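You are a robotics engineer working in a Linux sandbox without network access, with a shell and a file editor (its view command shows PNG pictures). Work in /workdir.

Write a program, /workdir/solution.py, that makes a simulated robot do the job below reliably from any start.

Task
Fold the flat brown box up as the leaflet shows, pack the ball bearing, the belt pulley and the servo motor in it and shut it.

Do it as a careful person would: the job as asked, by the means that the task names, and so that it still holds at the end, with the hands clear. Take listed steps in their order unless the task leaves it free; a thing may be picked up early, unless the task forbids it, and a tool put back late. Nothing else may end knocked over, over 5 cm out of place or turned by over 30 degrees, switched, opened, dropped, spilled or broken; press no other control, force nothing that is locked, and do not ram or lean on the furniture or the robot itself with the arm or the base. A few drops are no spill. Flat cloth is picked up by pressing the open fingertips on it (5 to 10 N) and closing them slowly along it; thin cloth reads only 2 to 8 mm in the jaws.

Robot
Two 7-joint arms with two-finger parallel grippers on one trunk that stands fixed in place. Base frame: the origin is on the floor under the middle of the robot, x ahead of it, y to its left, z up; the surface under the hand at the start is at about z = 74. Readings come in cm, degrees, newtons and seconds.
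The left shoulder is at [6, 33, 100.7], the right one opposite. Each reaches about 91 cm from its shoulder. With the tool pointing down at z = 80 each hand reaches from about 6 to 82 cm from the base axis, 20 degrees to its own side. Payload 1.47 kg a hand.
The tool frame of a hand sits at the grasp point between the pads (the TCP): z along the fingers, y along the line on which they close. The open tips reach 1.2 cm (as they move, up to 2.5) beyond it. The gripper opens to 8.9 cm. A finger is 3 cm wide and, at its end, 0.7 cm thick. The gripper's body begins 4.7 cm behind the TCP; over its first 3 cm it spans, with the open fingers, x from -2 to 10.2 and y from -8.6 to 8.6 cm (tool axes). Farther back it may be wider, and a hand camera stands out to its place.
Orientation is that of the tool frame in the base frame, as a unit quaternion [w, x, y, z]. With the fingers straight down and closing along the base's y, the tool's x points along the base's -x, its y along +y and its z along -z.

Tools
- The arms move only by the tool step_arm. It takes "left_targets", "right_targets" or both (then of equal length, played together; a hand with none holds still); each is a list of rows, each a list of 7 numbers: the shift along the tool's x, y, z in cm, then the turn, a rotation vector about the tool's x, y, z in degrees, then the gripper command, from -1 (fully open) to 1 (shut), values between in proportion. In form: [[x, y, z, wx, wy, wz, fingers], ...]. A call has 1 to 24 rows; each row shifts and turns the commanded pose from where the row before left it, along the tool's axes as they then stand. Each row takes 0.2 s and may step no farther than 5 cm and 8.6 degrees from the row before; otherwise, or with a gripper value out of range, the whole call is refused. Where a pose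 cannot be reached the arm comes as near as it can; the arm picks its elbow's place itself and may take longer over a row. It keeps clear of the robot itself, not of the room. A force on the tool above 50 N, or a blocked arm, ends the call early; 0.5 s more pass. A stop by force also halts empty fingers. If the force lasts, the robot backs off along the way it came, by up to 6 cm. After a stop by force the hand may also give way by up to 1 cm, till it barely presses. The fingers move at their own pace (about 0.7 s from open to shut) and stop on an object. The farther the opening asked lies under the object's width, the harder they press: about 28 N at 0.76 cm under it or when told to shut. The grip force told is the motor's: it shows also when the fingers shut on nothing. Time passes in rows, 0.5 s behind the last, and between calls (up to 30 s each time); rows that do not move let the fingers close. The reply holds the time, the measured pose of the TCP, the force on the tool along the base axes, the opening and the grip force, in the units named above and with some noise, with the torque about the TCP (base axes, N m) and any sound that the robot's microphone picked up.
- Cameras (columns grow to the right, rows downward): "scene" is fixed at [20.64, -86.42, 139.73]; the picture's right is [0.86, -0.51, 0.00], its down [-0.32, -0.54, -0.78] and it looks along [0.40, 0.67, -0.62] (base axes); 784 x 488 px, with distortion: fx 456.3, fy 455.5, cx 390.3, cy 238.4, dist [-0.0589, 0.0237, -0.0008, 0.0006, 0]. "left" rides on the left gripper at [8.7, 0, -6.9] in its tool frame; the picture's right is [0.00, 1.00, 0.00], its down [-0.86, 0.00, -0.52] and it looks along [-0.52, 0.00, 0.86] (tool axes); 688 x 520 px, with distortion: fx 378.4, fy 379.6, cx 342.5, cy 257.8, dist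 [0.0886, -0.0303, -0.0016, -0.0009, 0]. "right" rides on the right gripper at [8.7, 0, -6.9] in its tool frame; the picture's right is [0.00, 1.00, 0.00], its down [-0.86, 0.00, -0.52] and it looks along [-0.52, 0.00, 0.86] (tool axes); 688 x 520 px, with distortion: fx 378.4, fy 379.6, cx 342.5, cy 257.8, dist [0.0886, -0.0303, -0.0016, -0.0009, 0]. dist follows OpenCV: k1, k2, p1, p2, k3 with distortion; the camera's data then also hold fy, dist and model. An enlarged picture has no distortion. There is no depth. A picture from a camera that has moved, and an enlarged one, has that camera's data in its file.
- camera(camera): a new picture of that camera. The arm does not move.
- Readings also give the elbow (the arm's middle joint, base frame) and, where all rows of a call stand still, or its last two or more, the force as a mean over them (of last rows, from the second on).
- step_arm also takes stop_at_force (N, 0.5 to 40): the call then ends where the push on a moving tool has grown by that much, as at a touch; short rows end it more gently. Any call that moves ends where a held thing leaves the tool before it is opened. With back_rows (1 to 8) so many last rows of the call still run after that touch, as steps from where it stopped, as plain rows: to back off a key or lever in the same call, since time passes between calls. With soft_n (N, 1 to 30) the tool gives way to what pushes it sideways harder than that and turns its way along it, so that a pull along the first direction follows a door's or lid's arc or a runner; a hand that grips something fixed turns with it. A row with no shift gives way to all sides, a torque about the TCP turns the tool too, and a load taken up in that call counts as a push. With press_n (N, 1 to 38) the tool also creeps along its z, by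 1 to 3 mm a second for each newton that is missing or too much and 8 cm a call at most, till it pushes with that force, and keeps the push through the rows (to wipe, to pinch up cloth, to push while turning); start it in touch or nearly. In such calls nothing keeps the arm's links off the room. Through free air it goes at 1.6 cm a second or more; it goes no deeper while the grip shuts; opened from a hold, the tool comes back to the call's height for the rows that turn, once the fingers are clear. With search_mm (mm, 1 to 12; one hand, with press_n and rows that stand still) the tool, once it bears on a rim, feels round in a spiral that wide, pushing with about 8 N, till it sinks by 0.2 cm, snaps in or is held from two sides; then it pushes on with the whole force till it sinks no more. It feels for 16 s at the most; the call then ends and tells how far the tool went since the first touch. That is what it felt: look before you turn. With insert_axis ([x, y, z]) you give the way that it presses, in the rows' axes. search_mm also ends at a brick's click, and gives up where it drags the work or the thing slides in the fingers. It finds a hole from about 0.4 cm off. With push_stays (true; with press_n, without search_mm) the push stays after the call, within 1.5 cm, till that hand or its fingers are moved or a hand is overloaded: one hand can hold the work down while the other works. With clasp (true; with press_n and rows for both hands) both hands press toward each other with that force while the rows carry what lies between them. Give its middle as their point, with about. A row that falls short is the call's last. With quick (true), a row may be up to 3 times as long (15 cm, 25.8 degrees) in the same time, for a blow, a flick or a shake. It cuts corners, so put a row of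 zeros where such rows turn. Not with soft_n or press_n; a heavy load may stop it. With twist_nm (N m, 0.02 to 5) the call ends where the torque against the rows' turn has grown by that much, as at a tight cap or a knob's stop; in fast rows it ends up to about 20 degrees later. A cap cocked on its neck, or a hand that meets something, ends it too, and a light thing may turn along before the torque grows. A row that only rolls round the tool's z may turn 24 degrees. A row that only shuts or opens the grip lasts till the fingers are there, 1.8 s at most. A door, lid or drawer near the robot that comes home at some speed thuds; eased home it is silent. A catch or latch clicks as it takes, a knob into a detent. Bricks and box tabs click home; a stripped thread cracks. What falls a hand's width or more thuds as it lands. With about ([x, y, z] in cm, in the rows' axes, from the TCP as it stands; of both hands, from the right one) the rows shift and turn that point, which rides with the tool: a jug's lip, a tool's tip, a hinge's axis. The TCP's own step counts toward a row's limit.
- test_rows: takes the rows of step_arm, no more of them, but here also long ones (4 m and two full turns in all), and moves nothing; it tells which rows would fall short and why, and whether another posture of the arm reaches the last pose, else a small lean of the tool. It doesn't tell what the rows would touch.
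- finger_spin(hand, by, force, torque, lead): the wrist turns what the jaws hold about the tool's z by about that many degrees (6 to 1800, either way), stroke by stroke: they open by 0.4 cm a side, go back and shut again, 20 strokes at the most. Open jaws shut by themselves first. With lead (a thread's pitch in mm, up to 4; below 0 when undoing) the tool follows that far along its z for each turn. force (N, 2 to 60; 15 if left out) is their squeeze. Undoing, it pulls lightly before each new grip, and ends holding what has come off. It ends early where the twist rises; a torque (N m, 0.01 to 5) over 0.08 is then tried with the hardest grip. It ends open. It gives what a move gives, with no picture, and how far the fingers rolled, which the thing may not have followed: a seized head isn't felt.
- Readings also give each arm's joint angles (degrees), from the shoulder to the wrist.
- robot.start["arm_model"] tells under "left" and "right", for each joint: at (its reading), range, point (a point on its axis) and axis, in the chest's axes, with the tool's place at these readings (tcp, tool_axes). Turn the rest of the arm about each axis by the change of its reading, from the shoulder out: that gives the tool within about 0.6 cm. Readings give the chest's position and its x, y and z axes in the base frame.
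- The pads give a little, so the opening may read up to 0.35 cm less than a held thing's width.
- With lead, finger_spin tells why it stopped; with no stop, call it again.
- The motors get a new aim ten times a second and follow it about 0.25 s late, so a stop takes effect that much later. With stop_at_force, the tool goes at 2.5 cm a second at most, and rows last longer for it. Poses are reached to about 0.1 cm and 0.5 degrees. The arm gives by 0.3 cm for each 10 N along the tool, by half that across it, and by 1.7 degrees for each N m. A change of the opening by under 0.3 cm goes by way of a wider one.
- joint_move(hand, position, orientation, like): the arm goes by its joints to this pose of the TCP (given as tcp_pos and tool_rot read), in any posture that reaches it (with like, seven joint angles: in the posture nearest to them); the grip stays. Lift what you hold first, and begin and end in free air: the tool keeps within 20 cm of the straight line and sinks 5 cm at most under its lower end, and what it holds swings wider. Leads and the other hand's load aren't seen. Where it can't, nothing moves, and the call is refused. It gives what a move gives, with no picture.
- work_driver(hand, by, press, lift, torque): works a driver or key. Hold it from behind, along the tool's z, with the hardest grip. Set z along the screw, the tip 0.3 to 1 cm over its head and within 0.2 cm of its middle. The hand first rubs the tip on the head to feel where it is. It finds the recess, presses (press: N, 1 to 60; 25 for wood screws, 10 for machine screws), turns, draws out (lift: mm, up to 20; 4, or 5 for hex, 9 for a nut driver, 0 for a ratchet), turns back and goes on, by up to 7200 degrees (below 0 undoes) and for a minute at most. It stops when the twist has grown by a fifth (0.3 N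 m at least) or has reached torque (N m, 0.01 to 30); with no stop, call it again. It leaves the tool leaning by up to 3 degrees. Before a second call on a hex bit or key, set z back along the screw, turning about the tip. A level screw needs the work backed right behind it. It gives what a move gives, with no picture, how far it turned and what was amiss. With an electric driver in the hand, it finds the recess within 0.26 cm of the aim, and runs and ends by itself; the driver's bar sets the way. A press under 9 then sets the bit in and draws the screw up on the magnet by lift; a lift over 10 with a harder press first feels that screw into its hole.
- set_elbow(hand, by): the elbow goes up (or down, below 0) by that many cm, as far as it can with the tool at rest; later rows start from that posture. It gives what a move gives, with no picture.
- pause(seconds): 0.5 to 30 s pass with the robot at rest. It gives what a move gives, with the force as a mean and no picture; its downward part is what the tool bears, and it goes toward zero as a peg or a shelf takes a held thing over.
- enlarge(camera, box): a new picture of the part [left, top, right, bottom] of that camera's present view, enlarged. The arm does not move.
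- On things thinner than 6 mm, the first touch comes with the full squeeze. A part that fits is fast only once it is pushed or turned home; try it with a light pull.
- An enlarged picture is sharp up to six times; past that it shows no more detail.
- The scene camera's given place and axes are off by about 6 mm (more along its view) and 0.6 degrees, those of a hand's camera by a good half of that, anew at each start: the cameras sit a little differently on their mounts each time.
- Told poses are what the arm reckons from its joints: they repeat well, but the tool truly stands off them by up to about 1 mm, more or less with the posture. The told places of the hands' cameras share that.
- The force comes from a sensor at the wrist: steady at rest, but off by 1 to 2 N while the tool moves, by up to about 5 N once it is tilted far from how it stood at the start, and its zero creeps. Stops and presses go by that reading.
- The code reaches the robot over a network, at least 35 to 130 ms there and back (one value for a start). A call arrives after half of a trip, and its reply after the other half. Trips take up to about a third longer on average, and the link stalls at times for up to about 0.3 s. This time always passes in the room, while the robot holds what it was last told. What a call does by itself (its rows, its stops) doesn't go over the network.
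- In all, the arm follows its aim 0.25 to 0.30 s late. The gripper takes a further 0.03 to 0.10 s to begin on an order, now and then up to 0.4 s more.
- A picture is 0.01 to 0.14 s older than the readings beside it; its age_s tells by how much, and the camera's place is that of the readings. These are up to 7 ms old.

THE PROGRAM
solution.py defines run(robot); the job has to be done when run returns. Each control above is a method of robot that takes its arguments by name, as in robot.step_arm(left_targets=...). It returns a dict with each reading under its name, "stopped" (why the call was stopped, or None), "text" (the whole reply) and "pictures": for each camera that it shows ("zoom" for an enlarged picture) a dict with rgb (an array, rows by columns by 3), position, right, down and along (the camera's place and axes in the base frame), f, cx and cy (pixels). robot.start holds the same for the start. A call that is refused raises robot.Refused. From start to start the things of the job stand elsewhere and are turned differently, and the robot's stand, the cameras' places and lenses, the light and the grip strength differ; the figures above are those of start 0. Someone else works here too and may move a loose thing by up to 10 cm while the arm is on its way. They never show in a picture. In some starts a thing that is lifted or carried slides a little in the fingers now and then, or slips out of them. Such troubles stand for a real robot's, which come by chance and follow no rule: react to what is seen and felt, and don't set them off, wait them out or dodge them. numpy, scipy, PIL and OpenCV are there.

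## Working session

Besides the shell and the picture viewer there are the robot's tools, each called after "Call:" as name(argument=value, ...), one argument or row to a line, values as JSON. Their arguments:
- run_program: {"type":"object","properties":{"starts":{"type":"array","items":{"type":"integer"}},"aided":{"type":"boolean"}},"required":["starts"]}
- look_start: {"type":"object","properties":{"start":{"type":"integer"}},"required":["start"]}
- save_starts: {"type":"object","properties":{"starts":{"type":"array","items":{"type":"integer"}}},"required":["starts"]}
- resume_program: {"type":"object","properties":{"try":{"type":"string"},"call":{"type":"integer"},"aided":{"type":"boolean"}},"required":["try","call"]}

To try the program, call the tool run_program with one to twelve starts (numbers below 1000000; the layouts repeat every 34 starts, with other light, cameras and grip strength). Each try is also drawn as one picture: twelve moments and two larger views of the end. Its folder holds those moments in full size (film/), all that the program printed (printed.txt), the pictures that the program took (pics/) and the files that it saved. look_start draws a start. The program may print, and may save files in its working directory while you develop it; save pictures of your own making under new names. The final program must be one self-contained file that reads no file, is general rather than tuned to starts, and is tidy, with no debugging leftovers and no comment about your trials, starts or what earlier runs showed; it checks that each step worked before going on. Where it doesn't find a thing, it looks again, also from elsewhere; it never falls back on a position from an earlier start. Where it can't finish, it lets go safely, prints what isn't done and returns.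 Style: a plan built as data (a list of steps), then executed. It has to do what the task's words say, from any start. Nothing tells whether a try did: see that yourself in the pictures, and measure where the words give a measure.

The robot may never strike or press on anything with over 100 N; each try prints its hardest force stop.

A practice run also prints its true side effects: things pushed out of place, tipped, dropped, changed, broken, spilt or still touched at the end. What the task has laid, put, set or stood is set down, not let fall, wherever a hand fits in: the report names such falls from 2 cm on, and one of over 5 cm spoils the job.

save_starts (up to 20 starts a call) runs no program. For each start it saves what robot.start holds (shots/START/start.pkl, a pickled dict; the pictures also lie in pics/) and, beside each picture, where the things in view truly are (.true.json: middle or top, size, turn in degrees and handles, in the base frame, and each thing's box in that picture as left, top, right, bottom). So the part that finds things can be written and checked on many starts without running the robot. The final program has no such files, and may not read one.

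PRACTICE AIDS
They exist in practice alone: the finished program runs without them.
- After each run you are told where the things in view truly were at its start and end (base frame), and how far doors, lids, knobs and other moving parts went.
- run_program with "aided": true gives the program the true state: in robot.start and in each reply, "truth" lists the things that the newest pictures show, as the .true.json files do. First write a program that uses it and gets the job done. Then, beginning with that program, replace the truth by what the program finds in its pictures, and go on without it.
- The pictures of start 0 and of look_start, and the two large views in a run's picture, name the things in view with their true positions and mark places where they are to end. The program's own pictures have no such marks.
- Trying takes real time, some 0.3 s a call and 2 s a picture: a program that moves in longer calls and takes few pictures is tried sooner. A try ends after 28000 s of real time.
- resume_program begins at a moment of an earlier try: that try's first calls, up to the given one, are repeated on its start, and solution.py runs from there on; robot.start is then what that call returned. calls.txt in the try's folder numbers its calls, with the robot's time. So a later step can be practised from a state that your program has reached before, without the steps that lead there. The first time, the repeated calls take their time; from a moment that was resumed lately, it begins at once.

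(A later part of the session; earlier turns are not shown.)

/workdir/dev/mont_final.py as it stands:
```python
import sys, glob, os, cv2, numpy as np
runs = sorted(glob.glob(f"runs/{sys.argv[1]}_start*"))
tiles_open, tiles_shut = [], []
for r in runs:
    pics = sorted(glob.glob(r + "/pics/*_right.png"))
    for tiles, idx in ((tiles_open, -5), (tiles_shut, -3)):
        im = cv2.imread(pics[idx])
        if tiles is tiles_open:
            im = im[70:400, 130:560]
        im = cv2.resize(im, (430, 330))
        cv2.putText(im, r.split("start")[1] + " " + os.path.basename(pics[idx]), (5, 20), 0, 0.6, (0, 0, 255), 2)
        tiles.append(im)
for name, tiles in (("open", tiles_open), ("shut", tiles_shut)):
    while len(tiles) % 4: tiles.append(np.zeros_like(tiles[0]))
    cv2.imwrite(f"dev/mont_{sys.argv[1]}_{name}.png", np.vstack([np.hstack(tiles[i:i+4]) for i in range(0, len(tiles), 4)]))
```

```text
truly, parts that move: flat brown box right back ear turns from 90 (shut) to 0 (open) degrees: 0 at the start, -23.6 to 152 on the way, 89.7 at the end; flat brown box right side turns from 90 (shut) to 0 (open) degrees: 0 at the start, 0 to 145.6 on the way, 89.3 at the end; flat brown box right lid wing turns from 90 (shut) to 0 (open) degrees: 0 at the start, 0 to 172 on the way, 91.9 at the end; flat brown box back wall turns from 90 (shut) to 0 (open) degrees: -0 at the start, -1.7 to 90.5 on the way, 90.1 at the end; flat brown box lid turns from 90 (shut) to 0 (open) degrees: 0 at the start, -0.5 to 90.9 on the way, 90.9 at the end; flat brown box right front ear turns from 90 (shut) to 0 (open) degrees: -0 at the start, -23.7 to 151.7 on the way, 89.6 at the end; flat brown box inner wall turns from 90 (shut) to 0 (open) degrees: -0 at the start, -0 to 106.7 on the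 way, 98.3 at the end; flat brown box front wall turns from 90 (shut) to 0 (open) degrees: -0 at the start, -0 to 94.1 on the way, 89.5 at the end
The box is folded, packed and shut.

start 3004: the program ran to its end; ended at 965 s after 433 calls; force stops 0; side effects: none; picture: runs/094_start3004/film.png
truly, at the start (base frame, cm): flat brown box middle [61.0, -13.4, 74.1], turned -150.0 degrees; ball bearing middle [52.6, 11.0, 74.9], turned 67.0 degrees; flat brown box inside top [61.0, -13.6, 74.3], turned -150.0 degrees; belt pulley middle [58.7, 18.3, 74.9], turned -76.0 degrees; servo motor middle [75.8, 24.2, 74.9], turned 61.0 degrees; flat brown box right front ear middle [44.2, -10.2, 74.1], turned to -0.0 degrees (shut 90.0, open 0.0); flat brown box right side middle [49.9, -19.9, 74.1], turned to 0.0 degrees (shut 90.0, open 0.0); flat brown box front wall middle [55.2, -3.7, 74.1], turned to -0.0 degrees (shut 90.0, open 0.0); flat brown box wall top middle [53.7, -1.1, 74.1], turned to -0.0 degrees (shut 90.0, open 0.0); flat brown box inner wall middle [52.2, 1.5, 74.1], turned to -0.0 degrees (shut 90.0, open 0.0); flat brown box right back ear middle [55.6, -29.6, 74.1], turned to 0.0 degrees (shut 90.0, open 0.0); flat brown box back wall middle [66.7, -23.2, 74.1], turned to -0.0 degrees (shut 90.0, open 0.0); flat brown box left front ear middle [66.3, 2.8, 74.1], turned to -0.0 degrees (shut 90.0, open 0.0); flat brown box left side middle [72.0, -6.9, 74.1], turned to 0.0 degrees (shut 90.0, open 0.0); flat brown box right lid wing middle [62.2, -38.8, 74.1], turned to 0.0 degrees (shut 90.0, open 0.0); flat brown box left back ear middle [77.7, -16.6, 74.1], turned to 0.0 degrees (shut 90.0, open 0.0)
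truly, at the end (base frame, cm): servo motor middle [56.6, -5.0, 75.2], turned 91.0 degrees; flat brown box wall top middle [51.4, 1.9, 79.5], turned to 81.1 degrees (shut 90.0, open 0.0); flat brown box front wall middle [51.4, 2.3, 76.8], turned to 89.5 degrees (shut 90.0, open 0.0); flat brown box inner wall middle [51.4, 1.6, 76.9], turned to 98.0 degrees (shut 90.0, open 0.0); flat brown box lid flap middle [51.4, 1.2, 77.1], turned to 89.7 degrees (shut 90.0, open 0.0); flat brown box back wall middle [51.2, -15.1, 76.8], turned to 90.1 degrees (shut 90.0, open 0.0); flat brown box lid middle [51.3, -6.9, 79.4], turned to 90.6 degrees (shut 90.0, open 0.0); flat brown box right lid wing middle [41.7, -6.5, 77.3], turned to 91.8 degrees (shut 90.0, open 0.0); flat brown box right side middle [41.1, -6.3, 76.8], turned to 89.3 degrees (shut 90.0, open 0.0); flat brown box left lid wing middle [60.9, -6.7, 77.3], turned to 92.3 degrees (shut 90.0, open 0.0); flat brown box left side middle [61.5, -6.5, 76.8], turned to 89.3 degrees (shut 90.0, open 0.0); blue plug middle [67.6, 52.6, 74.7], turned -93.0 degrees
truly, parts that move: flat brown box right front ear turns from 90 (shut) to 0 (open) degrees: -0 at the start, -25.6 to 151.3 on the way, 89.6 at the end; flat brown box right side turns from 90 (shut) to 0 (open) degrees: 0 at the start, 0 to 146.3 on the way, 89.3 at the end; flat brown box front wall turns from 90 (shut) to 0 (open) degrees: -0 at the start, -0.1 to 90.5 on the way, 89.5 at the end; flat brown box wall top turns from 90 (shut) to 0 (open) degrees: -0 at the start, -0 to 98 on the way, 81.1 at the end; flat brown box inner wall turns from 90 (shut) to 0 (open) degrees: -0 at the start, -1.2 to 109.1 on the way, 98 at the end; flat brown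 box right back ear turns from 90 (shut) to 0 (open) degrees: 0 at the start, -25.6 to 152.3 on the way, 89.7 at the end; flat brown box back wall turns from 90 (shut) to 0 (open) degrees: -0 at the start, -1.6 to 90.5 on the way, 90.1 at the end; flat brown box left front ear turns from 90 (shut) to 0 (open) degrees: -0 at the start, -8.7 to 151.6 on the way, 89.6 at the end
The box is folded, packed and shut.

start 3008: the program ran to its end; ended at 936 s after 430 calls; force stops 0; side effects: none; picture: runs/094_start3008/film.png
truly, at the start (base frame, cm): flat brown box middle [56.2, -25.4, 74.1], turned -169.0 degrees; ball bearing middle [64.5, 20.1, 74.9], turned -42.0 degrees; flat brown box inside top [56.3, -25.5, 74.3], turned -169.0 degrees; belt pulley middle [77.2, 25.0, 74.9], turned -141.0 degrees; servo motor middle [74.0, -4.9, 74.9], turned -159.0 degrees; flat brown box right front ear middle [41.5, -16.8, 74.1], turned to -0.0 degrees (shut 90.0, open 0.0); flat brown box right side middle [43.7, -27.9, 74.1], turned to -0.0 degrees (shut 90.0, open 0.0); blue plug middle [67.6, 52.6, 74.7], turned -93.0 degrees; flat brown box front wall middle [54.0, -14.3, 74.1], turned to -0.0 degrees (shut 90.0, open 0.0); flat brown box wall top middle [53.4, -11.3, 74.1], turned to -0.0 degrees (shut 90.0, open 0.0); flat brown box right back ear middle [45.9, -38.9, 74.1], turned to 0.0 degrees (shut 90.0, open 0.0); flat brown box inner wall middle [52.9, -8.5, 74.1], turned to -0.0 degrees (shut 90.0, open 0.0); flat brown box back wall middle [58.4, -36.5, 74.1], turned to -0.0 degrees (shut 90.0, open 0.0); flat brown box left front ear middle [66.6, -11.8, 74.1], turned to -0.0 degrees (shut 90.0, open 0.0); flat brown box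 left side middle [68.8, -22.9, 74.1], turned to 0.0 degrees (shut 90.0, open 0.0); flat brown box right lid wing middle [49.1, -49.7, 74.1], turned to 0.0 degrees (shut 90.0, open 0.0)
truly, at the end (base frame, cm): flat brown box middle [51.3, -6.1, 74.1], turned 180.0 degrees; ball bearing middle [45.4, -5.1, 75.2], turned -44.0 degrees; servo motor middle [56.8, -5.1, 75.2], turned 180.0 degrees; flat brown box wall top middle [51.3, 2.3, 79.5], turned to 80.6 degrees (shut 90.0, open 0.0); flat brown box front wall middle [51.3, 2.6, 76.8], turned to 89.5 degrees (shut 90.0, open 0.0); flat brown box inner wall middle [51.3, 1.9, 77.0], turned to 98.5 degrees (shut 90.0, open 0.0); flat brown box lid flap middle [51.3, 1.5, 76.9], turned to 89.2 degrees (shut 90.0, open 0.0); flat brown box left front ear middle [58.6, 2.2, 76.8], turned to 89.6 degrees (shut 90.0, open 0.0); flat brown box back wall middle [51.3, -14.8, 76.8], turned to 90.0 degrees (shut 90.0, open 0.0); flat brown box lid middle [51.3, -6.6, 79.3], turned to 91.0 degrees (shut 90.0, open 0.0); flat brown box right lid wing middle [41.6, -6.2, 77.2], turned to 90.7 degrees (shut 90.0, open 0.0); flat brown box right side middle [41.1, -6.1, 76.8], turned to 89.3 degrees (shut 90.0, open 0.0); flat brown box left lid wing middle [60.9, -6.3, 77.2], turned to 92.2 degrees (shut 90.0, open 0.0); flat brown box left side middle [61.5, -6.1, 76.8], turned to 89.3 degrees (shut 90.0, open 0.0); blue plug middle [67.6, 52.6, 74.7], turned -93.0 degrees
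truly, parts that move: flat brown box right front ear turns from 90 (shut) to 0 (open) degrees: -0 at the start, -22.9 to 151.4 on the way, 89.6 at the end; flat brown box right side turns from 90 (shut) to 0 (open) degrees: -0 at the start, -0 to 145.4 on the way, 89.3 at the end; flat brown box front wall turns from 90 (shut) to 0 (open) degrees: -0 at the start, -0 to 94 on the way, 89.5 at the end; flat brown box wall top turns from 90 (shut) to 0 (open) degrees: -0 at the start, -0 to 98.3 on the way, 80.6 at the end; flat brown box right back ear turns from 90 (shut) to 0 (open) degrees: 0 at the start, -22.8 to 152.5 on the way, 89.6 at the end; flat brown box inner wall turns from 90 (shut) to 0 (open) degrees: -0 at the start, -1.3 to 109.4 on the way, 98.5 at the end; flat brown box back wall turns from 90 (shut) to 0 (open) degrees: -0 at the start, -1.7 to 90.5 on the way, 90 at the end; flat brown box left front ear turns from 90 (shut) to 0 (open) degrees: -0 at the start, -8.3 to 152.3 on the way, 89.6 at the end
Trouble in 'move the parts out of the way': the belt pulley isn't between the jaws
The box is folded, packed and shut.

start 3011: the program ran to its end; ended at 891 s after 394 calls; force stops 0; side effects: none; picture: runs/094_start3011/film.png
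truly, at the start (base frame, cm): flat brown box middle [55.6, -11.2, 74.1], turned 170.0 degrees; ball bearing middle [45.3, 16.9, 74.9], turned 165.0 degrees; flat brown box inside top [55.6, -11.4, 74.3], turned 170.0 degrees; belt pulley middle [69.3, 19.2, 74.9], turned 72.0 degrees; servo motor middle [38.4, 2.7, 74.9], turned 171.0 degrees; flat brown box right back ear middle [41.1, -20.1, 74.1], turned to 0.0 degrees (shut 90.0, open 0.0); flat brown box right side middle [43.0, -9.0, 74.1], turned to 0.0 degrees (shut 90.0, open 0.0); flat brown box back wall middle [53.7, -22.4, 74.1], turned to -0.0 degrees (shut 90.0, open 0.0); flat brown box right front ear middle [44.9, 2.1, 74.1], turned to -0.0 degrees (shut 90.0, open 0.0); flat brown box right lid wing middle [40.3, -31.4, 74.1], turned to 0.0 degrees (shut 90.0, open 0.0); flat brown box lid middle [51.9, -33.0, 74.1], turned to 0.0 degrees (shut 90.0, open 0.0); flat brown box inner wall middle [58.5, 5.8, 74.1], turned to -0.0 degrees (shut 90.0, open 0.0); flat brown box wall top middle [58.0, 2.9, 74.1], turned to -0.0 degrees (shut 90.0, open 0.0); flat brown box front wall middle [57.5, 0.0, 74.1], turned to -0.0 degrees (shut 90.0, open 0.0); flat brown box left back ear middle [66.4, -24.4, 74.1], turned to 0.0 degrees (shut 90.0, open 0.0); flat brown box left side middle [68.3, -13.3, 74.1], turned to 0.0 degrees (shut 90.0, open 0.0)
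truly, at the end (base frame, cm): flat brown box middle [51.2, -6.1, 74.1], turned 180.0 degrees; servo motor middle [56.6, -5.1, 75.2], turned -180.0 degrees; flat brown box wall top middle [51.3, 2.3, 79.5], turned to 80.5 degrees (shut 90.0, open 0.0); flat brown box front wall middle [51.3, 2.6, 76.8], turned to 89.5 degrees (shut 90.0, open 0.0); flat brown box inner wall middle [51.3, 1.9, 77.0], turned to 98.6 degrees (shut 90.0, open 0.0); flat brown box lid flap middle [51.3, 1.5, 77.0], turned to 89.4 degrees (shut 90.0, open 0.0); flat brown box left front ear middle [58.5, 2.2, 76.8], turned to 89.6 degrees (shut 90.0, open 0.0); flat brown box back wall middle [51.2, -14.8, 76.8], turned to 90.1 degrees (shut 90.0, open 0.0); flat brown box lid middle [51.2, -6.6, 79.3], turned to 90.8 degrees (shut 90.0, open 0.0); flat brown box right lid wing middle [41.6, -6.2, 77.2], turned to 91.9 degrees (shut 90.0, open 0.0); flat brown box right side middle [41.0, -6.1, 76.8], turned to 89.3 degrees (shut 90.0, open 0.0); flat brown box left lid wing middle [60.9, -6.3, 77.2], turned to 91.5 degrees (shut 90.0, open 0.0); flat brown box left side middle [61.4, -6.1, 76.8], turned to 89.3 degrees (shut 90.0, open 0.0)
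truly, parts that move: flat brown box right back ear turns from 90 (shut) to 0 (open) degrees: 0 at the start, -22.8 to 151.7 on the way, 89.7 at the end; flat brown box right side turns from 90 (shut) to 0 (open) degrees: 0 at the start, 0 to 145.3 on the way, 89.3 at the end; flat brown box back wall turns from 90 (shut) to 0 (open) degrees: -0 at the start, -1.7 to 90.5 on the way, 90.1 at the end; flat brown box right front ear turns from 90 (shut) to 0 (open) degrees: -0 at the start, -22.9 to 151.3 on the way, 89.6 at the end; flat brown box right lid wing turns from 90 (shut) to 0 (open) degrees: 0 at the start, 0 to 172 on the way, 91.9 at the end; flat brown box lid turns from 90 (shut) to 0 (open) degrees: 0 at the start, -0.5 to 90.8 on the way, 90.8 at the end; flat brown box inner wall turns from 90 (shut) to 0 (open) degrees: -0 at the start, -0 to 106.3 on the way, 98.6 at the end; flat brown box wall top turns from 90 (shut) to 0 (open) degrees: -0 at the start, -0 to 98.1 on the way, 80.5 at the end
The box is folded, packed and shut.

start 3014: the program ran to its end; ended at 891 s after 408 calls; force stops 0; side effects: none; picture: runs/094_start3014/film.png
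truly, at the start (base frame, cm): flat brown box middle [48.6, -11.9, 74.1], turned 159.0 degrees; ball bearing middle [46.5, 25.1, 74.9], turned -44.0 degrees; flat brown box inside top [48.5, -12.1, 74.3], turned 159.0 degrees; belt pulley middle [39.7, 16.9, 74.9], turned -12.0 degrees; servo motor middle [53.6, 14.0, 74.9], turned 106.0 degrees; flat brown box back wall middle [44.4, -22.5, 74.1], turned to -0.0 degrees (shut 90.0, open 0.0); flat brown box right side middle [36.6, -7.2, 74.1], turned to 0.0 degrees (shut 90.0, open 0.0); flat brown box right back ear middle [32.5, -17.7, 74.1], turned to 0.0 degrees (shut 90.0, open 0.0); flat brown box front wall middle [52.7, -1.4, 74.1], turned to -0.0 degrees (shut 90.0, open 0.0); flat brown box left side middle [60.5, -16.6, 74.1], turned to 0.0 degrees (shut 90.0, open 0.0); flat brown box right front ear middle [40.7, 3.2, 74.1], turned to -0.0 degrees (shut 90.0, open 0.0); flat brown box left back ear middle [56.4, -27.1, 74.1], turned to 0.0 degrees (shut 90.0, open 0.0); flat brown box wall top middle [53.8, 1.4, 74.1], turned to -0.0 degrees (shut 90.0, open 0.0); flat brown box lid middle [40.5, -32.5, 74.1], turned to -0.0 degrees (shut 90.0, open 0.0); flat brown box right lid wing middle [29.4, -28.6, 74.1], turned to 0.0 degrees (shut 90.0, open 0.0); flat brown box inner wall middle [54.8, 4.1, 74.1], turned to -0.0 degrees (shut 90.0, open 0.0)
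truly, at the end (base frame, cm): flat brown box middle [51.2, -5.9, 74.1], turned 179.0 degrees; ball bearing middle [45.5, -4.7, 75.2], turned -31.0 degrees; belt pulley middle [50.9, -7.1, 75.2], turned 17.0 degrees; servo motor middle [56.6, -4.9, 75.2], turned 90.0 degrees; flat brown box wall top middle [51.3, 2.5, 79.5], turned to 79.9 degrees (shut 90.0, open 0.0); flat brown box front wall middle [51.3, 2.8, 76.8], turned to 89.6 degrees (shut 90.0, open 0.0); flat brown box inner wall middle [51.3, 2.1, 77.0], turned to 99.2 degrees (shut 90.0, open 0.0); flat brown box lid flap middle [51.3, 1.8, 77.0], turned to 89.4 degrees (shut 90.0, open 0.0); flat brown box left front ear middle [58.6, 2.4, 76.8], turned to 89.6 degrees (shut 90.0, open 0.0); flat brown box back wall middle [51.1, -14.5, 76.8], turned to 90.1 degrees (shut 90.0, open 0.0); flat brown box lid middle [51.2, -6.4, 79.3], turned to 90.8 degrees (shut 90.0, open 0.0); blue plug middle [57.6, 52.6, 74.7], turned -93.0 degrees; flat brown box right lid wing middle [41.6, -5.9, 77.2], turned to 91.0 degrees (shut 90.0, open 0.0); flat brown box right side middle [41.0, -5.7, 76.8], turned to 89.3 degrees (shut 90.0, open 0.0); flat brown box left lid wing middle [60.8, -6.2, 77.2], turned to 92.2 degrees (shut 90.0, open 0.0); flat brown box left side middle [61.4, -6.0, 76.8], turned to 89.3 degrees (shut 90.0, open 0.0)
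truly, parts that move: flat brown box back wall turns from 90 (shut) to 0 (open) degrees: -0 at the start, -1.8 to 90.5 on the way, 90.1 at the end; flat brown box right side turns from 90 (shut) to 0 (open) degrees: 0 at the start, 0 to 145.3 on the way, 89.3 at the end; flat brown box right back ear turns from 90 (shut) to 0 (open) degrees: 0 at the start, -22.7 to 151.6 on the way, 89.7 at the end; flat brown box front wall turns from 90 (shut) to 0 (open) degrees: -0 at the start, -0 to 91.9 on the way, 89.6 at the end; flat brown box left side turns from 90 (shut) to 0 (open) degrees: 0 at the start, 0 to 139.3 on the way, 89.3 at the end; flat brown box right front ear turns from 90 (shut) to 0 (open) degrees: -0 at the start, -22.8 to 151.6 on the way, 89.6 at the end; flat brown box left back ear turns from 90 (shut) to 0 (open) degrees: 0 at the start, -8.7 to 152.2 on the way, 89.7 at the end; flat brown box wall top turns from 90 (shut) to 0 (open) degrees: -0 at the start, -0 to 98.4 on the way, 79.9 at the end
Trouble in 'pack the ball bearing': the ball bearing isn't between the jaws
The box is folded, packed and shut.

start 3017: the program ran to its end; ended at 912 s after 397 calls; force stops 0; side effects: none; picture: runs/094_start3017/film.png
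truly, at the start (base frame, cm): flat brown box middle [60.9, 4.2, 74.2], turned 144.0 degrees; ball bearing middle [45.0, 24.0, 74.9], turned 125.0 degrees; flat brown box inside top [60.8, 4.1, 74.3], turned 144.0 degrees; belt pulley middle [74.0, 32.3, 74.9], turned 33.0 degrees; servo motor middle [58.0, 33.3, 74.9], turned 171.0 degrees; flat brown box right back ear middle [44.0, 2.6, 74.2], turned to 0.0 degrees (shut 90.0, open 0.0); flat brown box back wall middle [54.3, -5.0, 74.1], turned to 0.0 degrees (shut 90.0, open 0.0); flat brown box right lid wing middle [38.2, -7.0, 74.1], turned to 0.0 degrees (shut 90.0, open 0.0); flat brown box lid middle [47.9, -13.7, 74.1], turned to 0.0 degrees (shut 90.0, open 0.0); flat brown box right side middle [50.6, 11.7, 74.2], turned to -0.0 degrees (shut 90.0, open 0.0); flat brown box lid flap middle [41.8, -22.1, 74.1], turned to -0.0 degrees (shut 90.0, open 0.0); flat brown box left back ear middle [64.7, -12.4, 74.1], turned to 0.0 degrees (shut 90.0, open 0.0); flat brown box left lid wing middle [57.2, -20.9, 74.1], turned to 0.0 degrees (shut 90.0, open 0.0); flat brown box right front ear middle [57.2, 20.8, 74.2], turned to -0.0 degrees (shut 90.0, open 0.0); blue plug middle [62.5, 57.6, 74.7], turned -93.0 degrees; flat brown box left side middle [71.3, -3.4, 74.2], turned to 0.0 degrees (shut 90.0, open 0.0)
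truly, at the end (base frame, cm): servo motor middle [56.9, -4.7, 75.2], turned 178.0 degrees; flat brown box wall top middle [51.3, 2.5, 79.5], turned to 80.3 degrees (shut 90.0, open 0.0); flat brown box front wall middle [51.3, 2.8, 76.8], turned to 89.5 degrees (shut 90.0, open 0.0); flat brown box inner wall middle [51.3, 2.1, 77.0], turned to 98.9 degrees (shut 90.0, open 0.0); flat brown box lid flap middle [51.3, 1.8, 77.0], turned to 89.5 degrees (shut 90.0, open 0.0); flat brown box back wall middle [51.1, -14.5, 76.8], turned to 90.0 degrees (shut 90.0, open 0.0); flat brown box lid middle [51.2, -6.3, 79.3], turned to 90.7 degrees (shut 90.0, open 0.0); flat brown box right lid wing middle [41.6, -5.9, 77.3], turned to 91.9 degrees (shut 90.0, open 0.0); flat brown box right side middle [41.0, -5.7, 76.8], turned to 89.3 degrees (shut 90.0, open 0.0); flat brown box left lid wing middle [60.8, -6.1, 77.3], turned to 92.5 degrees (shut 90.0, open 0.0); flat brown box left side middle [61.4, -5.9, 76.8], turned to 89.3 degrees (shut 90.0, open 0.0)
truly, parts that move: flat brown box right back ear turns from 90 (shut) to 0 (open) degrees: 0 at the start, -24.2 to 152 on the way, 89.6 at the end; flat brown box back wall turns from 90 (shut) to 0 (open) degrees: 0 at the start, -1.8 to 90.5 on the way, 90 at the end; flat brown box right lid wing turns from 90 (shut) to 0 (open) degrees: 0 at the start, 0 to 172 on the way, 91.9 at the end; flat brown box lid turns from 90 (shut) to 0 (open) degrees: 0 at the start, -0.5 to 90.7 on the way, 90.7 at the end; flat brown box right side turns from 90 (shut) to 0 (open) degrees: -0 at the start, -0 to 145.8 on the way, 89.3 at the end; flat brown box lid flap turns from 90 (shut) to 0 (open) degrees: -0 at the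 start, -0 to 108.9 on the way, 89.5 at the end; flat brown box left back ear turns from 90 (shut) to 0 (open) degrees: 0 at the start, -9 to 151.1 on the way, 89.6 at the end; flat brown box left lid wing turns from 90 (shut) to 0 (open) degrees: 0 at the start, 0 to 172 on the way, 92.5 at the end
The box is folded, packed and shut.

start 3020: the program ran to its end; ended at 887 s after 397 calls; force stops 0; side effects: none; picture: runs/094_start3020/film.png
truly, at the start (base frame, cm): flat brown box middle [47.3, -15.9, 74.1], turned 170.0 degrees; ball bearing middle [48.2, 11.5, 74.9], turned -48.0 degrees; flat brown box inside top [47.3, -16.1, 74.3], turned 170.0 degrees; belt pulley middle [54.2, 18.7, 74.9], turned 175.0 degrees; servo motor middle [39.6, 19.3, 74.9], turned 148.0 degrees; flat brown box inner wall middle [50.3, 1.1, 74.1], turned to -0.0 degrees (shut 90.0, open 0.0); flat brown box wall top middle [49.8, -1.8, 74.1], turned to -0.0 degrees (shut 90.0, open 0.0); flat brown box right front ear middle [36.6, -2.6, 74.1], turned to -0.0 degrees (shut 90.0, open 0.0); flat brown box front wall middle [49.3, -4.8, 74.1], turned to -0.0 degrees (shut 90.0, open 0.0); flat brown box back wall middle [45.3, -27.1, 74.1], turned to -0.0 degrees (shut 90.0, open 0.0); flat brown box right side middle [34.7, -13.7, 74.1], turned to 0.0 degrees (shut 90.0, open 0.0); flat brown box right back ear middle [32.7, -24.8, 74.1], turned to 0.0 degrees (shut 90.0, open 0.0); flat brown box left side middle [59.9, -18.2, 74.1], turned to 0.0 degrees (shut 90.0, open 0.0); flat brown box lid middle [43.5, -37.7, 74.1], turned to 0.0 degrees (shut 90.0, open 0.0); flat brown box left back ear middle [58.0, -29.2, 74.1], turned to 0.0 degrees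 (shut 90.0, open 0.0); flat brown box left front ear middle [61.9, -7.1, 74.1], turned to -0.0 degrees (shut 90.0, open 0.0)
truly, at the end (base frame, cm): flat brown box middle [51.2, -6.1, 74.1], turned 180.0 degrees; servo motor middle [56.4, -5.0, 75.2], turned -179.0 degrees; flat brown box wall top middle [51.3, 2.2, 79.5], turned to 79.7 degrees (shut 90.0, open 0.0); flat brown box front wall middle [51.3, 2.6, 76.8], turned to 89.6 degrees (shut 90.0, open 0.0); flat brown box inner wall middle [51.3, 1.9, 77.0], turned to 99.4 degrees (shut 90.0, open 0.0); flat brown box lid flap middle [51.3, 1.5, 77.0], turned to 89.5 degrees (shut 90.0, open 0.0); blue plug middle [57.6, 47.6, 74.7], turned -93.0 degrees; flat brown box back wall middle [51.2, -14.8, 76.8], turned to 90.1 degrees (shut 90.0, open 0.0); flat brown box lid middle [51.2, -6.6, 79.3], turned to 90.8 degrees (shut 90.0, open 0.0); flat brown box right lid wing middle [41.6, -6.2, 77.3], turned to 91.8 degrees (shut 90.0, open 0.0); flat brown box right side middle [41.0, -6.1, 76.8], turned to 89.3 degrees (shut 90.0, open 0.0); flat brown box left lid wing middle [60.9, -6.3, 77.3], turned to 91.8 degrees (shut 90.0, open 0.0); flat brown box left side middle [61.4, -6.1, 76.8], turned to 89.3 degrees (shut 90.0, open 0.0)
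truly, parts that move: flat brown box inner wall turns from 90 (shut) to 0 (open) degrees: -0 at the start, -1.1 to 109.8 on the way, 99.4 at the end; flat brown box wall top turns from 90 (shut) to 0 (open) degrees: -0 at the start, -0 to 98.2 on the way, 79.7 at the end; flat brown box right front ear turns from 90 (shut) to 0 (open) degrees: -0 at the start, -25.1 to 151.7 on the way, 89.6 at the end; flat brown box front wall turns from 90 (shut) to 0 (open) degrees: -0 at the start, -0 to 93.7 on the way, 89.6 at the end; flat brown box back wall turns from 90 (shut) to 0 (open) degrees: -0 at the start, -1.7 to 90.5 on the way, 90.1 at the end; flat brown box right side turns from 90 (shut) to 0 (open) degrees: 0 at the start, 0 to 146.1 on the way, 89.3 at the end; flat brown box right back ear turns from 90 (shut) to 0 (open) degrees: 0 at the start, -25.1 to 152 on the way, 89.7 at the end; flat brown box left side turns from 90 (shut) to 0 (open) degrees: 0 at the start, 0 to 139.7 on the way, 89.3 at the end
The box is folded, packed and shut.

start 3023: the program ran to its end; ended at 944 s after 411 calls; force stops 0; side effects: none; picture: runs/094_start3023/film.png
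truly, at the start (base frame, cm): flat brown box middle [60.5, -13.0, 74.1], turned -170.0 degrees; ball bearing middle [49.2, 11.0, 74.9], turned -87.0 degrees; flat brown box inside top [60.5, -13.1, 74.3], turned -170.0 degrees; belt pulley middle [65.5, 12.9, 74.9], turned 169.0 degrees; servo motor middle [66.2, 22.6, 74.9], turned 113.0 degrees; flat brown box right side middle [47.8, -15.1, 74.1], turned to 0.0 degrees (shut 90.0, open 0.0); flat brown box inner wall middle [57.6, 4.0, 74.1], turned to -0.0 degrees (shut 90.0, open 0.0); flat brown box right back ear middle [49.7, -26.2, 74.1], turned to 0.0 degrees (shut 90.0, open 0.0); flat brown box right front ear middle [46.0, -4.0, 74.1], turned to -0.0 degrees (shut 90.0, open 0.0); flat brown box wall top middle [58.1, 1.1, 74.1], turned to -0.0 degrees (shut 90.0, open 0.0); flat brown box front wall middle [58.6, -1.8, 74.1], turned to -0.0 degrees (shut 90.0, open 0.0); flat brown box left front ear middle [71.2, 0.3, 74.1], turned to -0.0 degrees (shut 90.0, open 0.0); flat brown box back wall middle [62.3, -24.1, 74.1], turned to -0.0 degrees (shut 90.0, open 0.0); flat brown box right lid wing middle [52.6, -37.1, 74.1], turned to 0.0 degrees (shut 90.0, open 0.0); blue plug middle [67.6, 47.6, 74.7], turned -93.0 degrees; flat brown box lid middle [64.1, -34.8, 74.1], turned to 0.0 degrees (shut 90.0, open 0.0)
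truly, at the end (base frame, cm): flat brown box middle [51.3, -5.8, 74.1], turned 179.0 degrees; servo motor middle [56.2, -4.8, 75.2], turned 89.0 degrees; flat brown box wall top middle [51.5, 2.5, 79.5], turned to 81.8 degrees (shut 90.0, open 0.0); flat brown box right front ear middle [44.2, 2.6, 76.8], turned to 89.6 degrees (shut 90.0, open 0.0); flat brown box front wall middle [51.5, 2.9, 76.8], turned to 89.5 degrees (shut 90.0, open 0.0); flat brown box inner wall middle [51.4, 2.2, 76.9], turned to 97.4 degrees (shut 90.0, open 0.0); flat brown box lid flap middle [51.4, 1.8, 77.0], turned to 89.8 degrees (shut 90.0, open 0.0); flat brown box back wall middle [51.2, -14.5, 76.8], turned to 90.2 degrees (shut 90.0, open 0.0); flat brown box lid middle [51.3, -6.3, 79.3], turned to 90.5 degrees (shut 90.0, open 0.0); flat brown box right lid wing middle [41.7, -5.8, 77.3], turned to 92.0 degrees (shut 90.0, open 0.0); flat brown box right side middle [41.1, -5.6, 76.8], turned to 89.3 degrees (shut 90.0, open 0.0); blue plug middle [67.6, 47.6, 74.7], turned -93.0 degrees; flat brown box left lid wing middle [60.9, -6.1, 77.3], turned to 92.3 degrees (shut 90.0, open 0.0); flat brown box left side middle [61.5, -6.0, 76.8], turned to 89.3 degrees (shut 90.0, open 0.0)
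truly, parts that move: flat brown box right side turns from 90 (shut) to 0 (open) degrees: 0 at the start, 0 to 144.5 on the way, 89.3 at the end; flat brown box inner wall turns from 90 (shut) to 0 (open) degrees: -0 at the start, -0 to 108.4 on the way, 97.4 at the end; flat brown box right back ear turns from 90 (shut) to 0 (open) degrees: 0 at the start, -20.9 to 152 on the way, 89.8 at the end; flat brown box right front ear turns from 90 (shut) to 0 (open) degrees: -0 at the start, -21 to 151.4 on the way, 89.6 at the end; flat brown box wall top turns from 90 (shut) to 0 (open) degrees: -0 at the start, -0 to 98.5 on the way, 81.8 at the end; flat brown box front wall turns from 90 (shut) to 0 (open) degrees: -0 at the start, -0 to 94.2 on the way, 89.5 at the end; flat brown box left front ear turns from 90 (shut) to 0 (open) degrees: -0 at the start, -9.1 to 152.4 on the way, 89.6 at the end; flat brown box back wall turns from 90 (shut) to 0 (open) degrees: -0 at the start, -1.7 to 90.5 on the way, 90.2 at the end
Trouble in 'pack the belt pulley': the belt pulley isn't between the jaws
The box is folded, packed and shut.
```

```bash
cd /workdir && python dev/mont_final.py 094 && cmp solution.py solution_final_092.py && echo "solution.py unchanged"
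```

```text
solution.py unchanged
```

View /workdir/dev/mont_094_open.png

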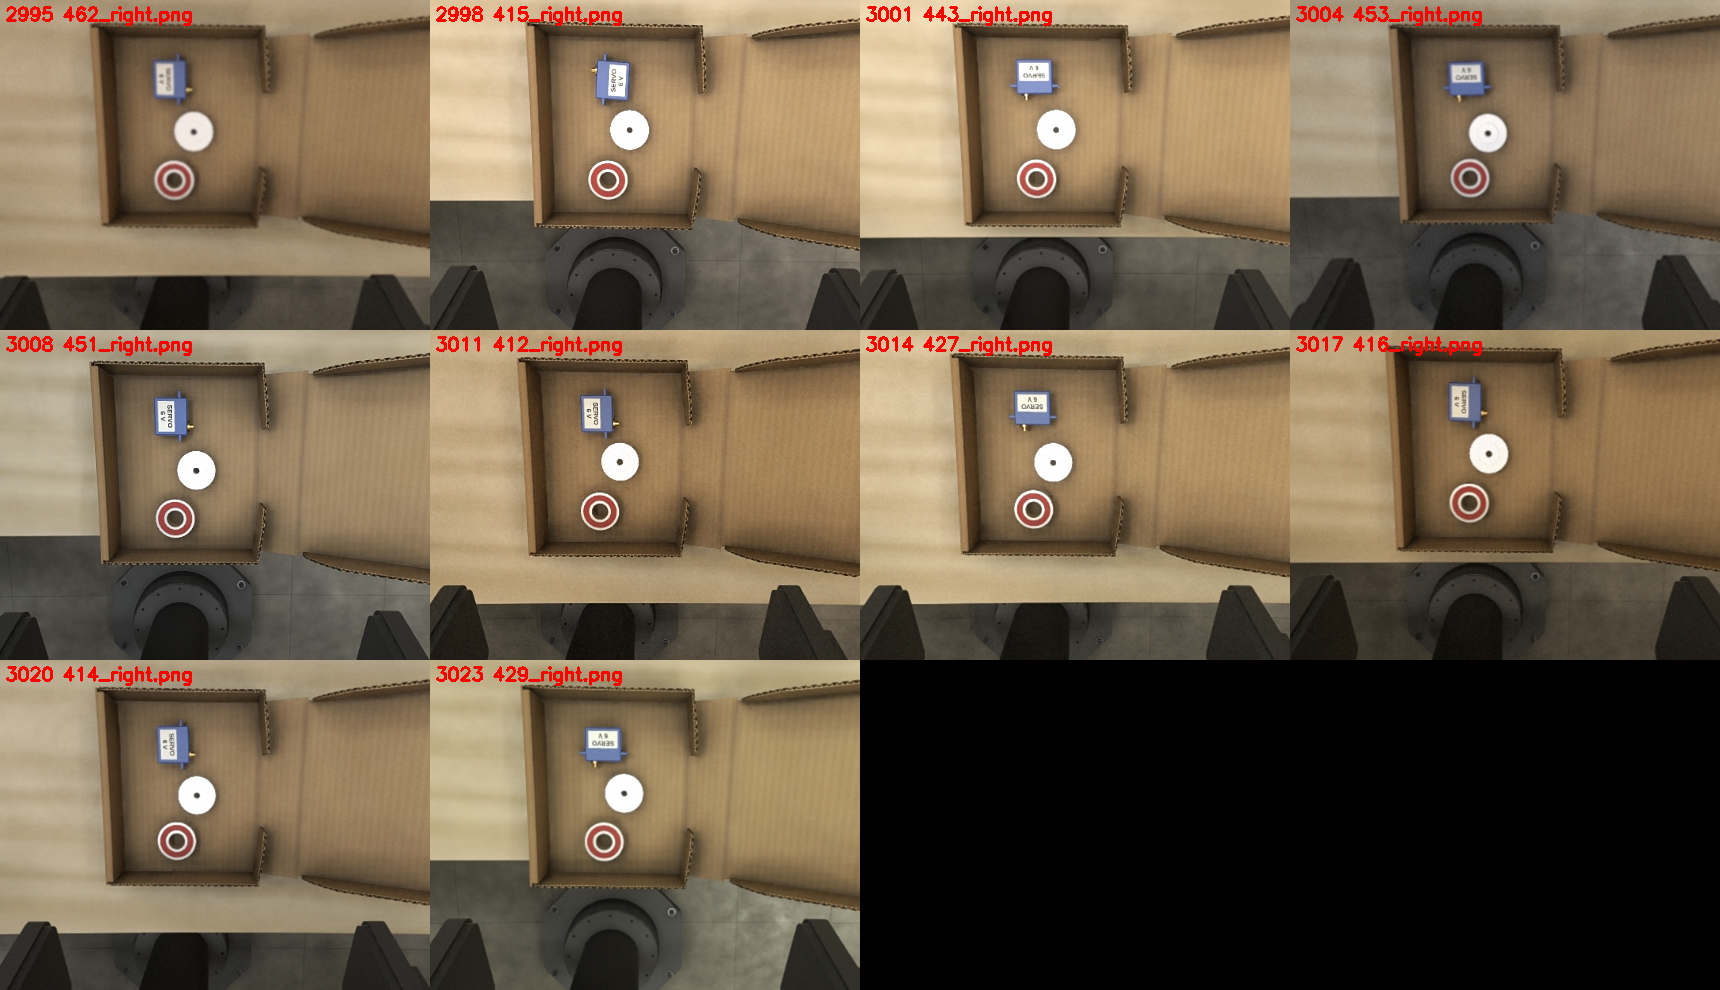

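View /workdir/dev/mont_094_shut.png

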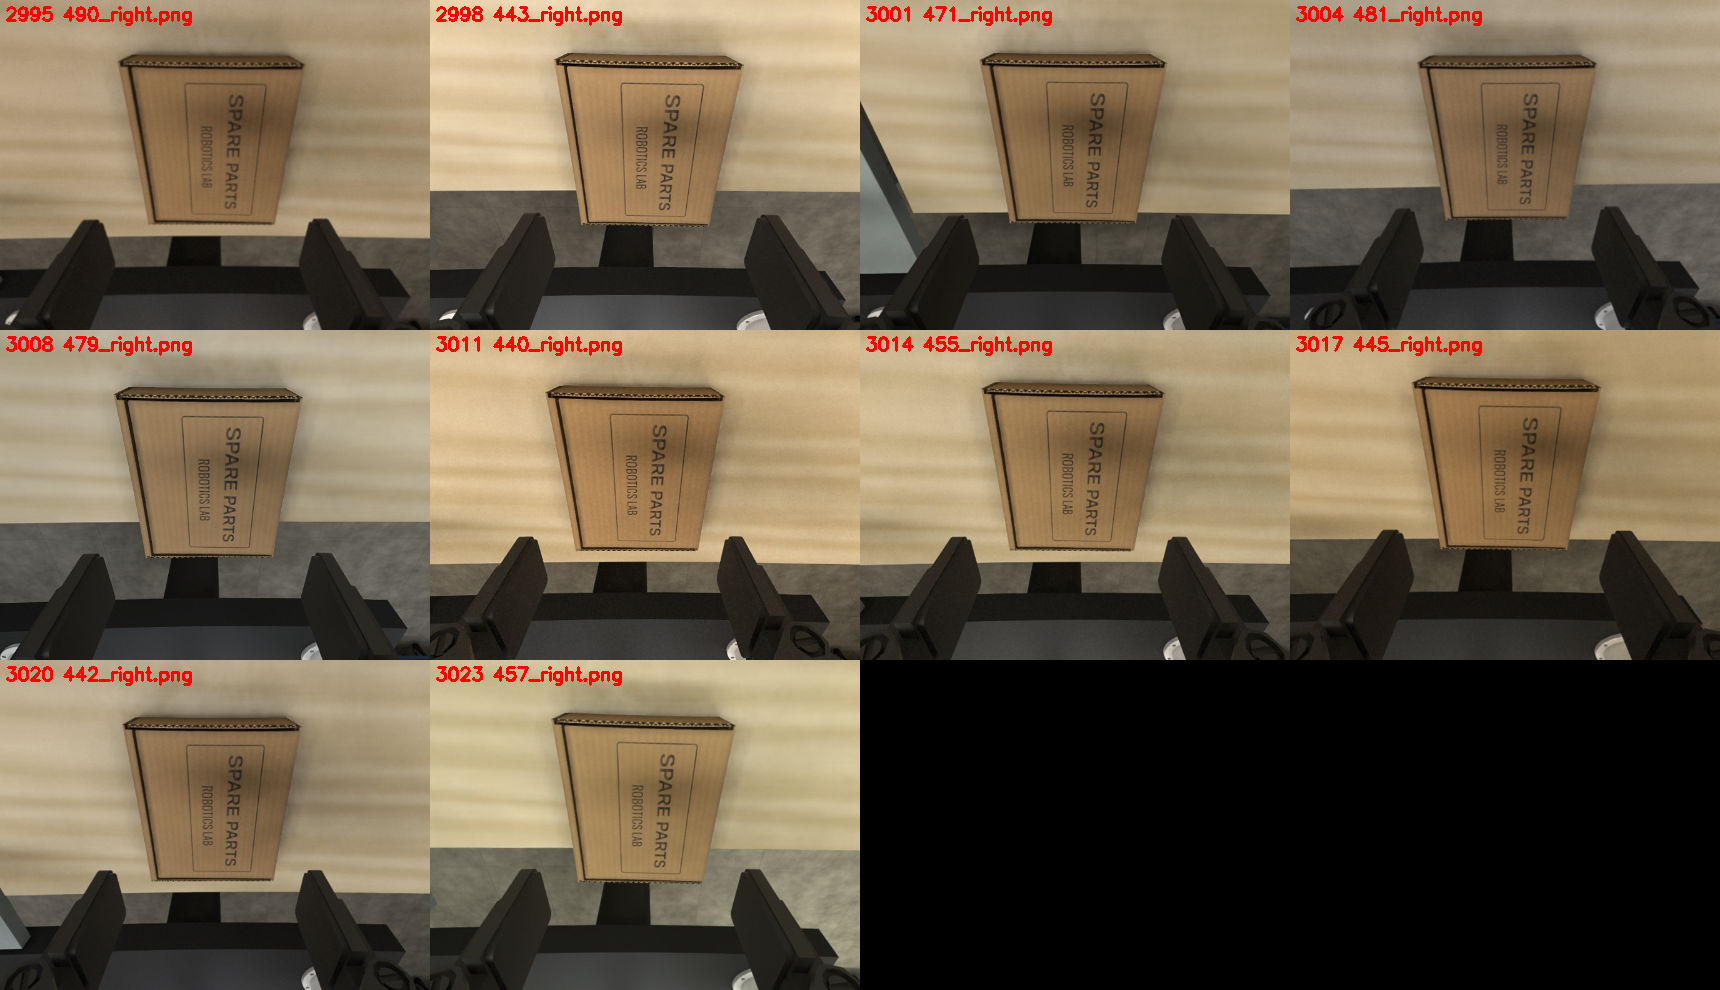

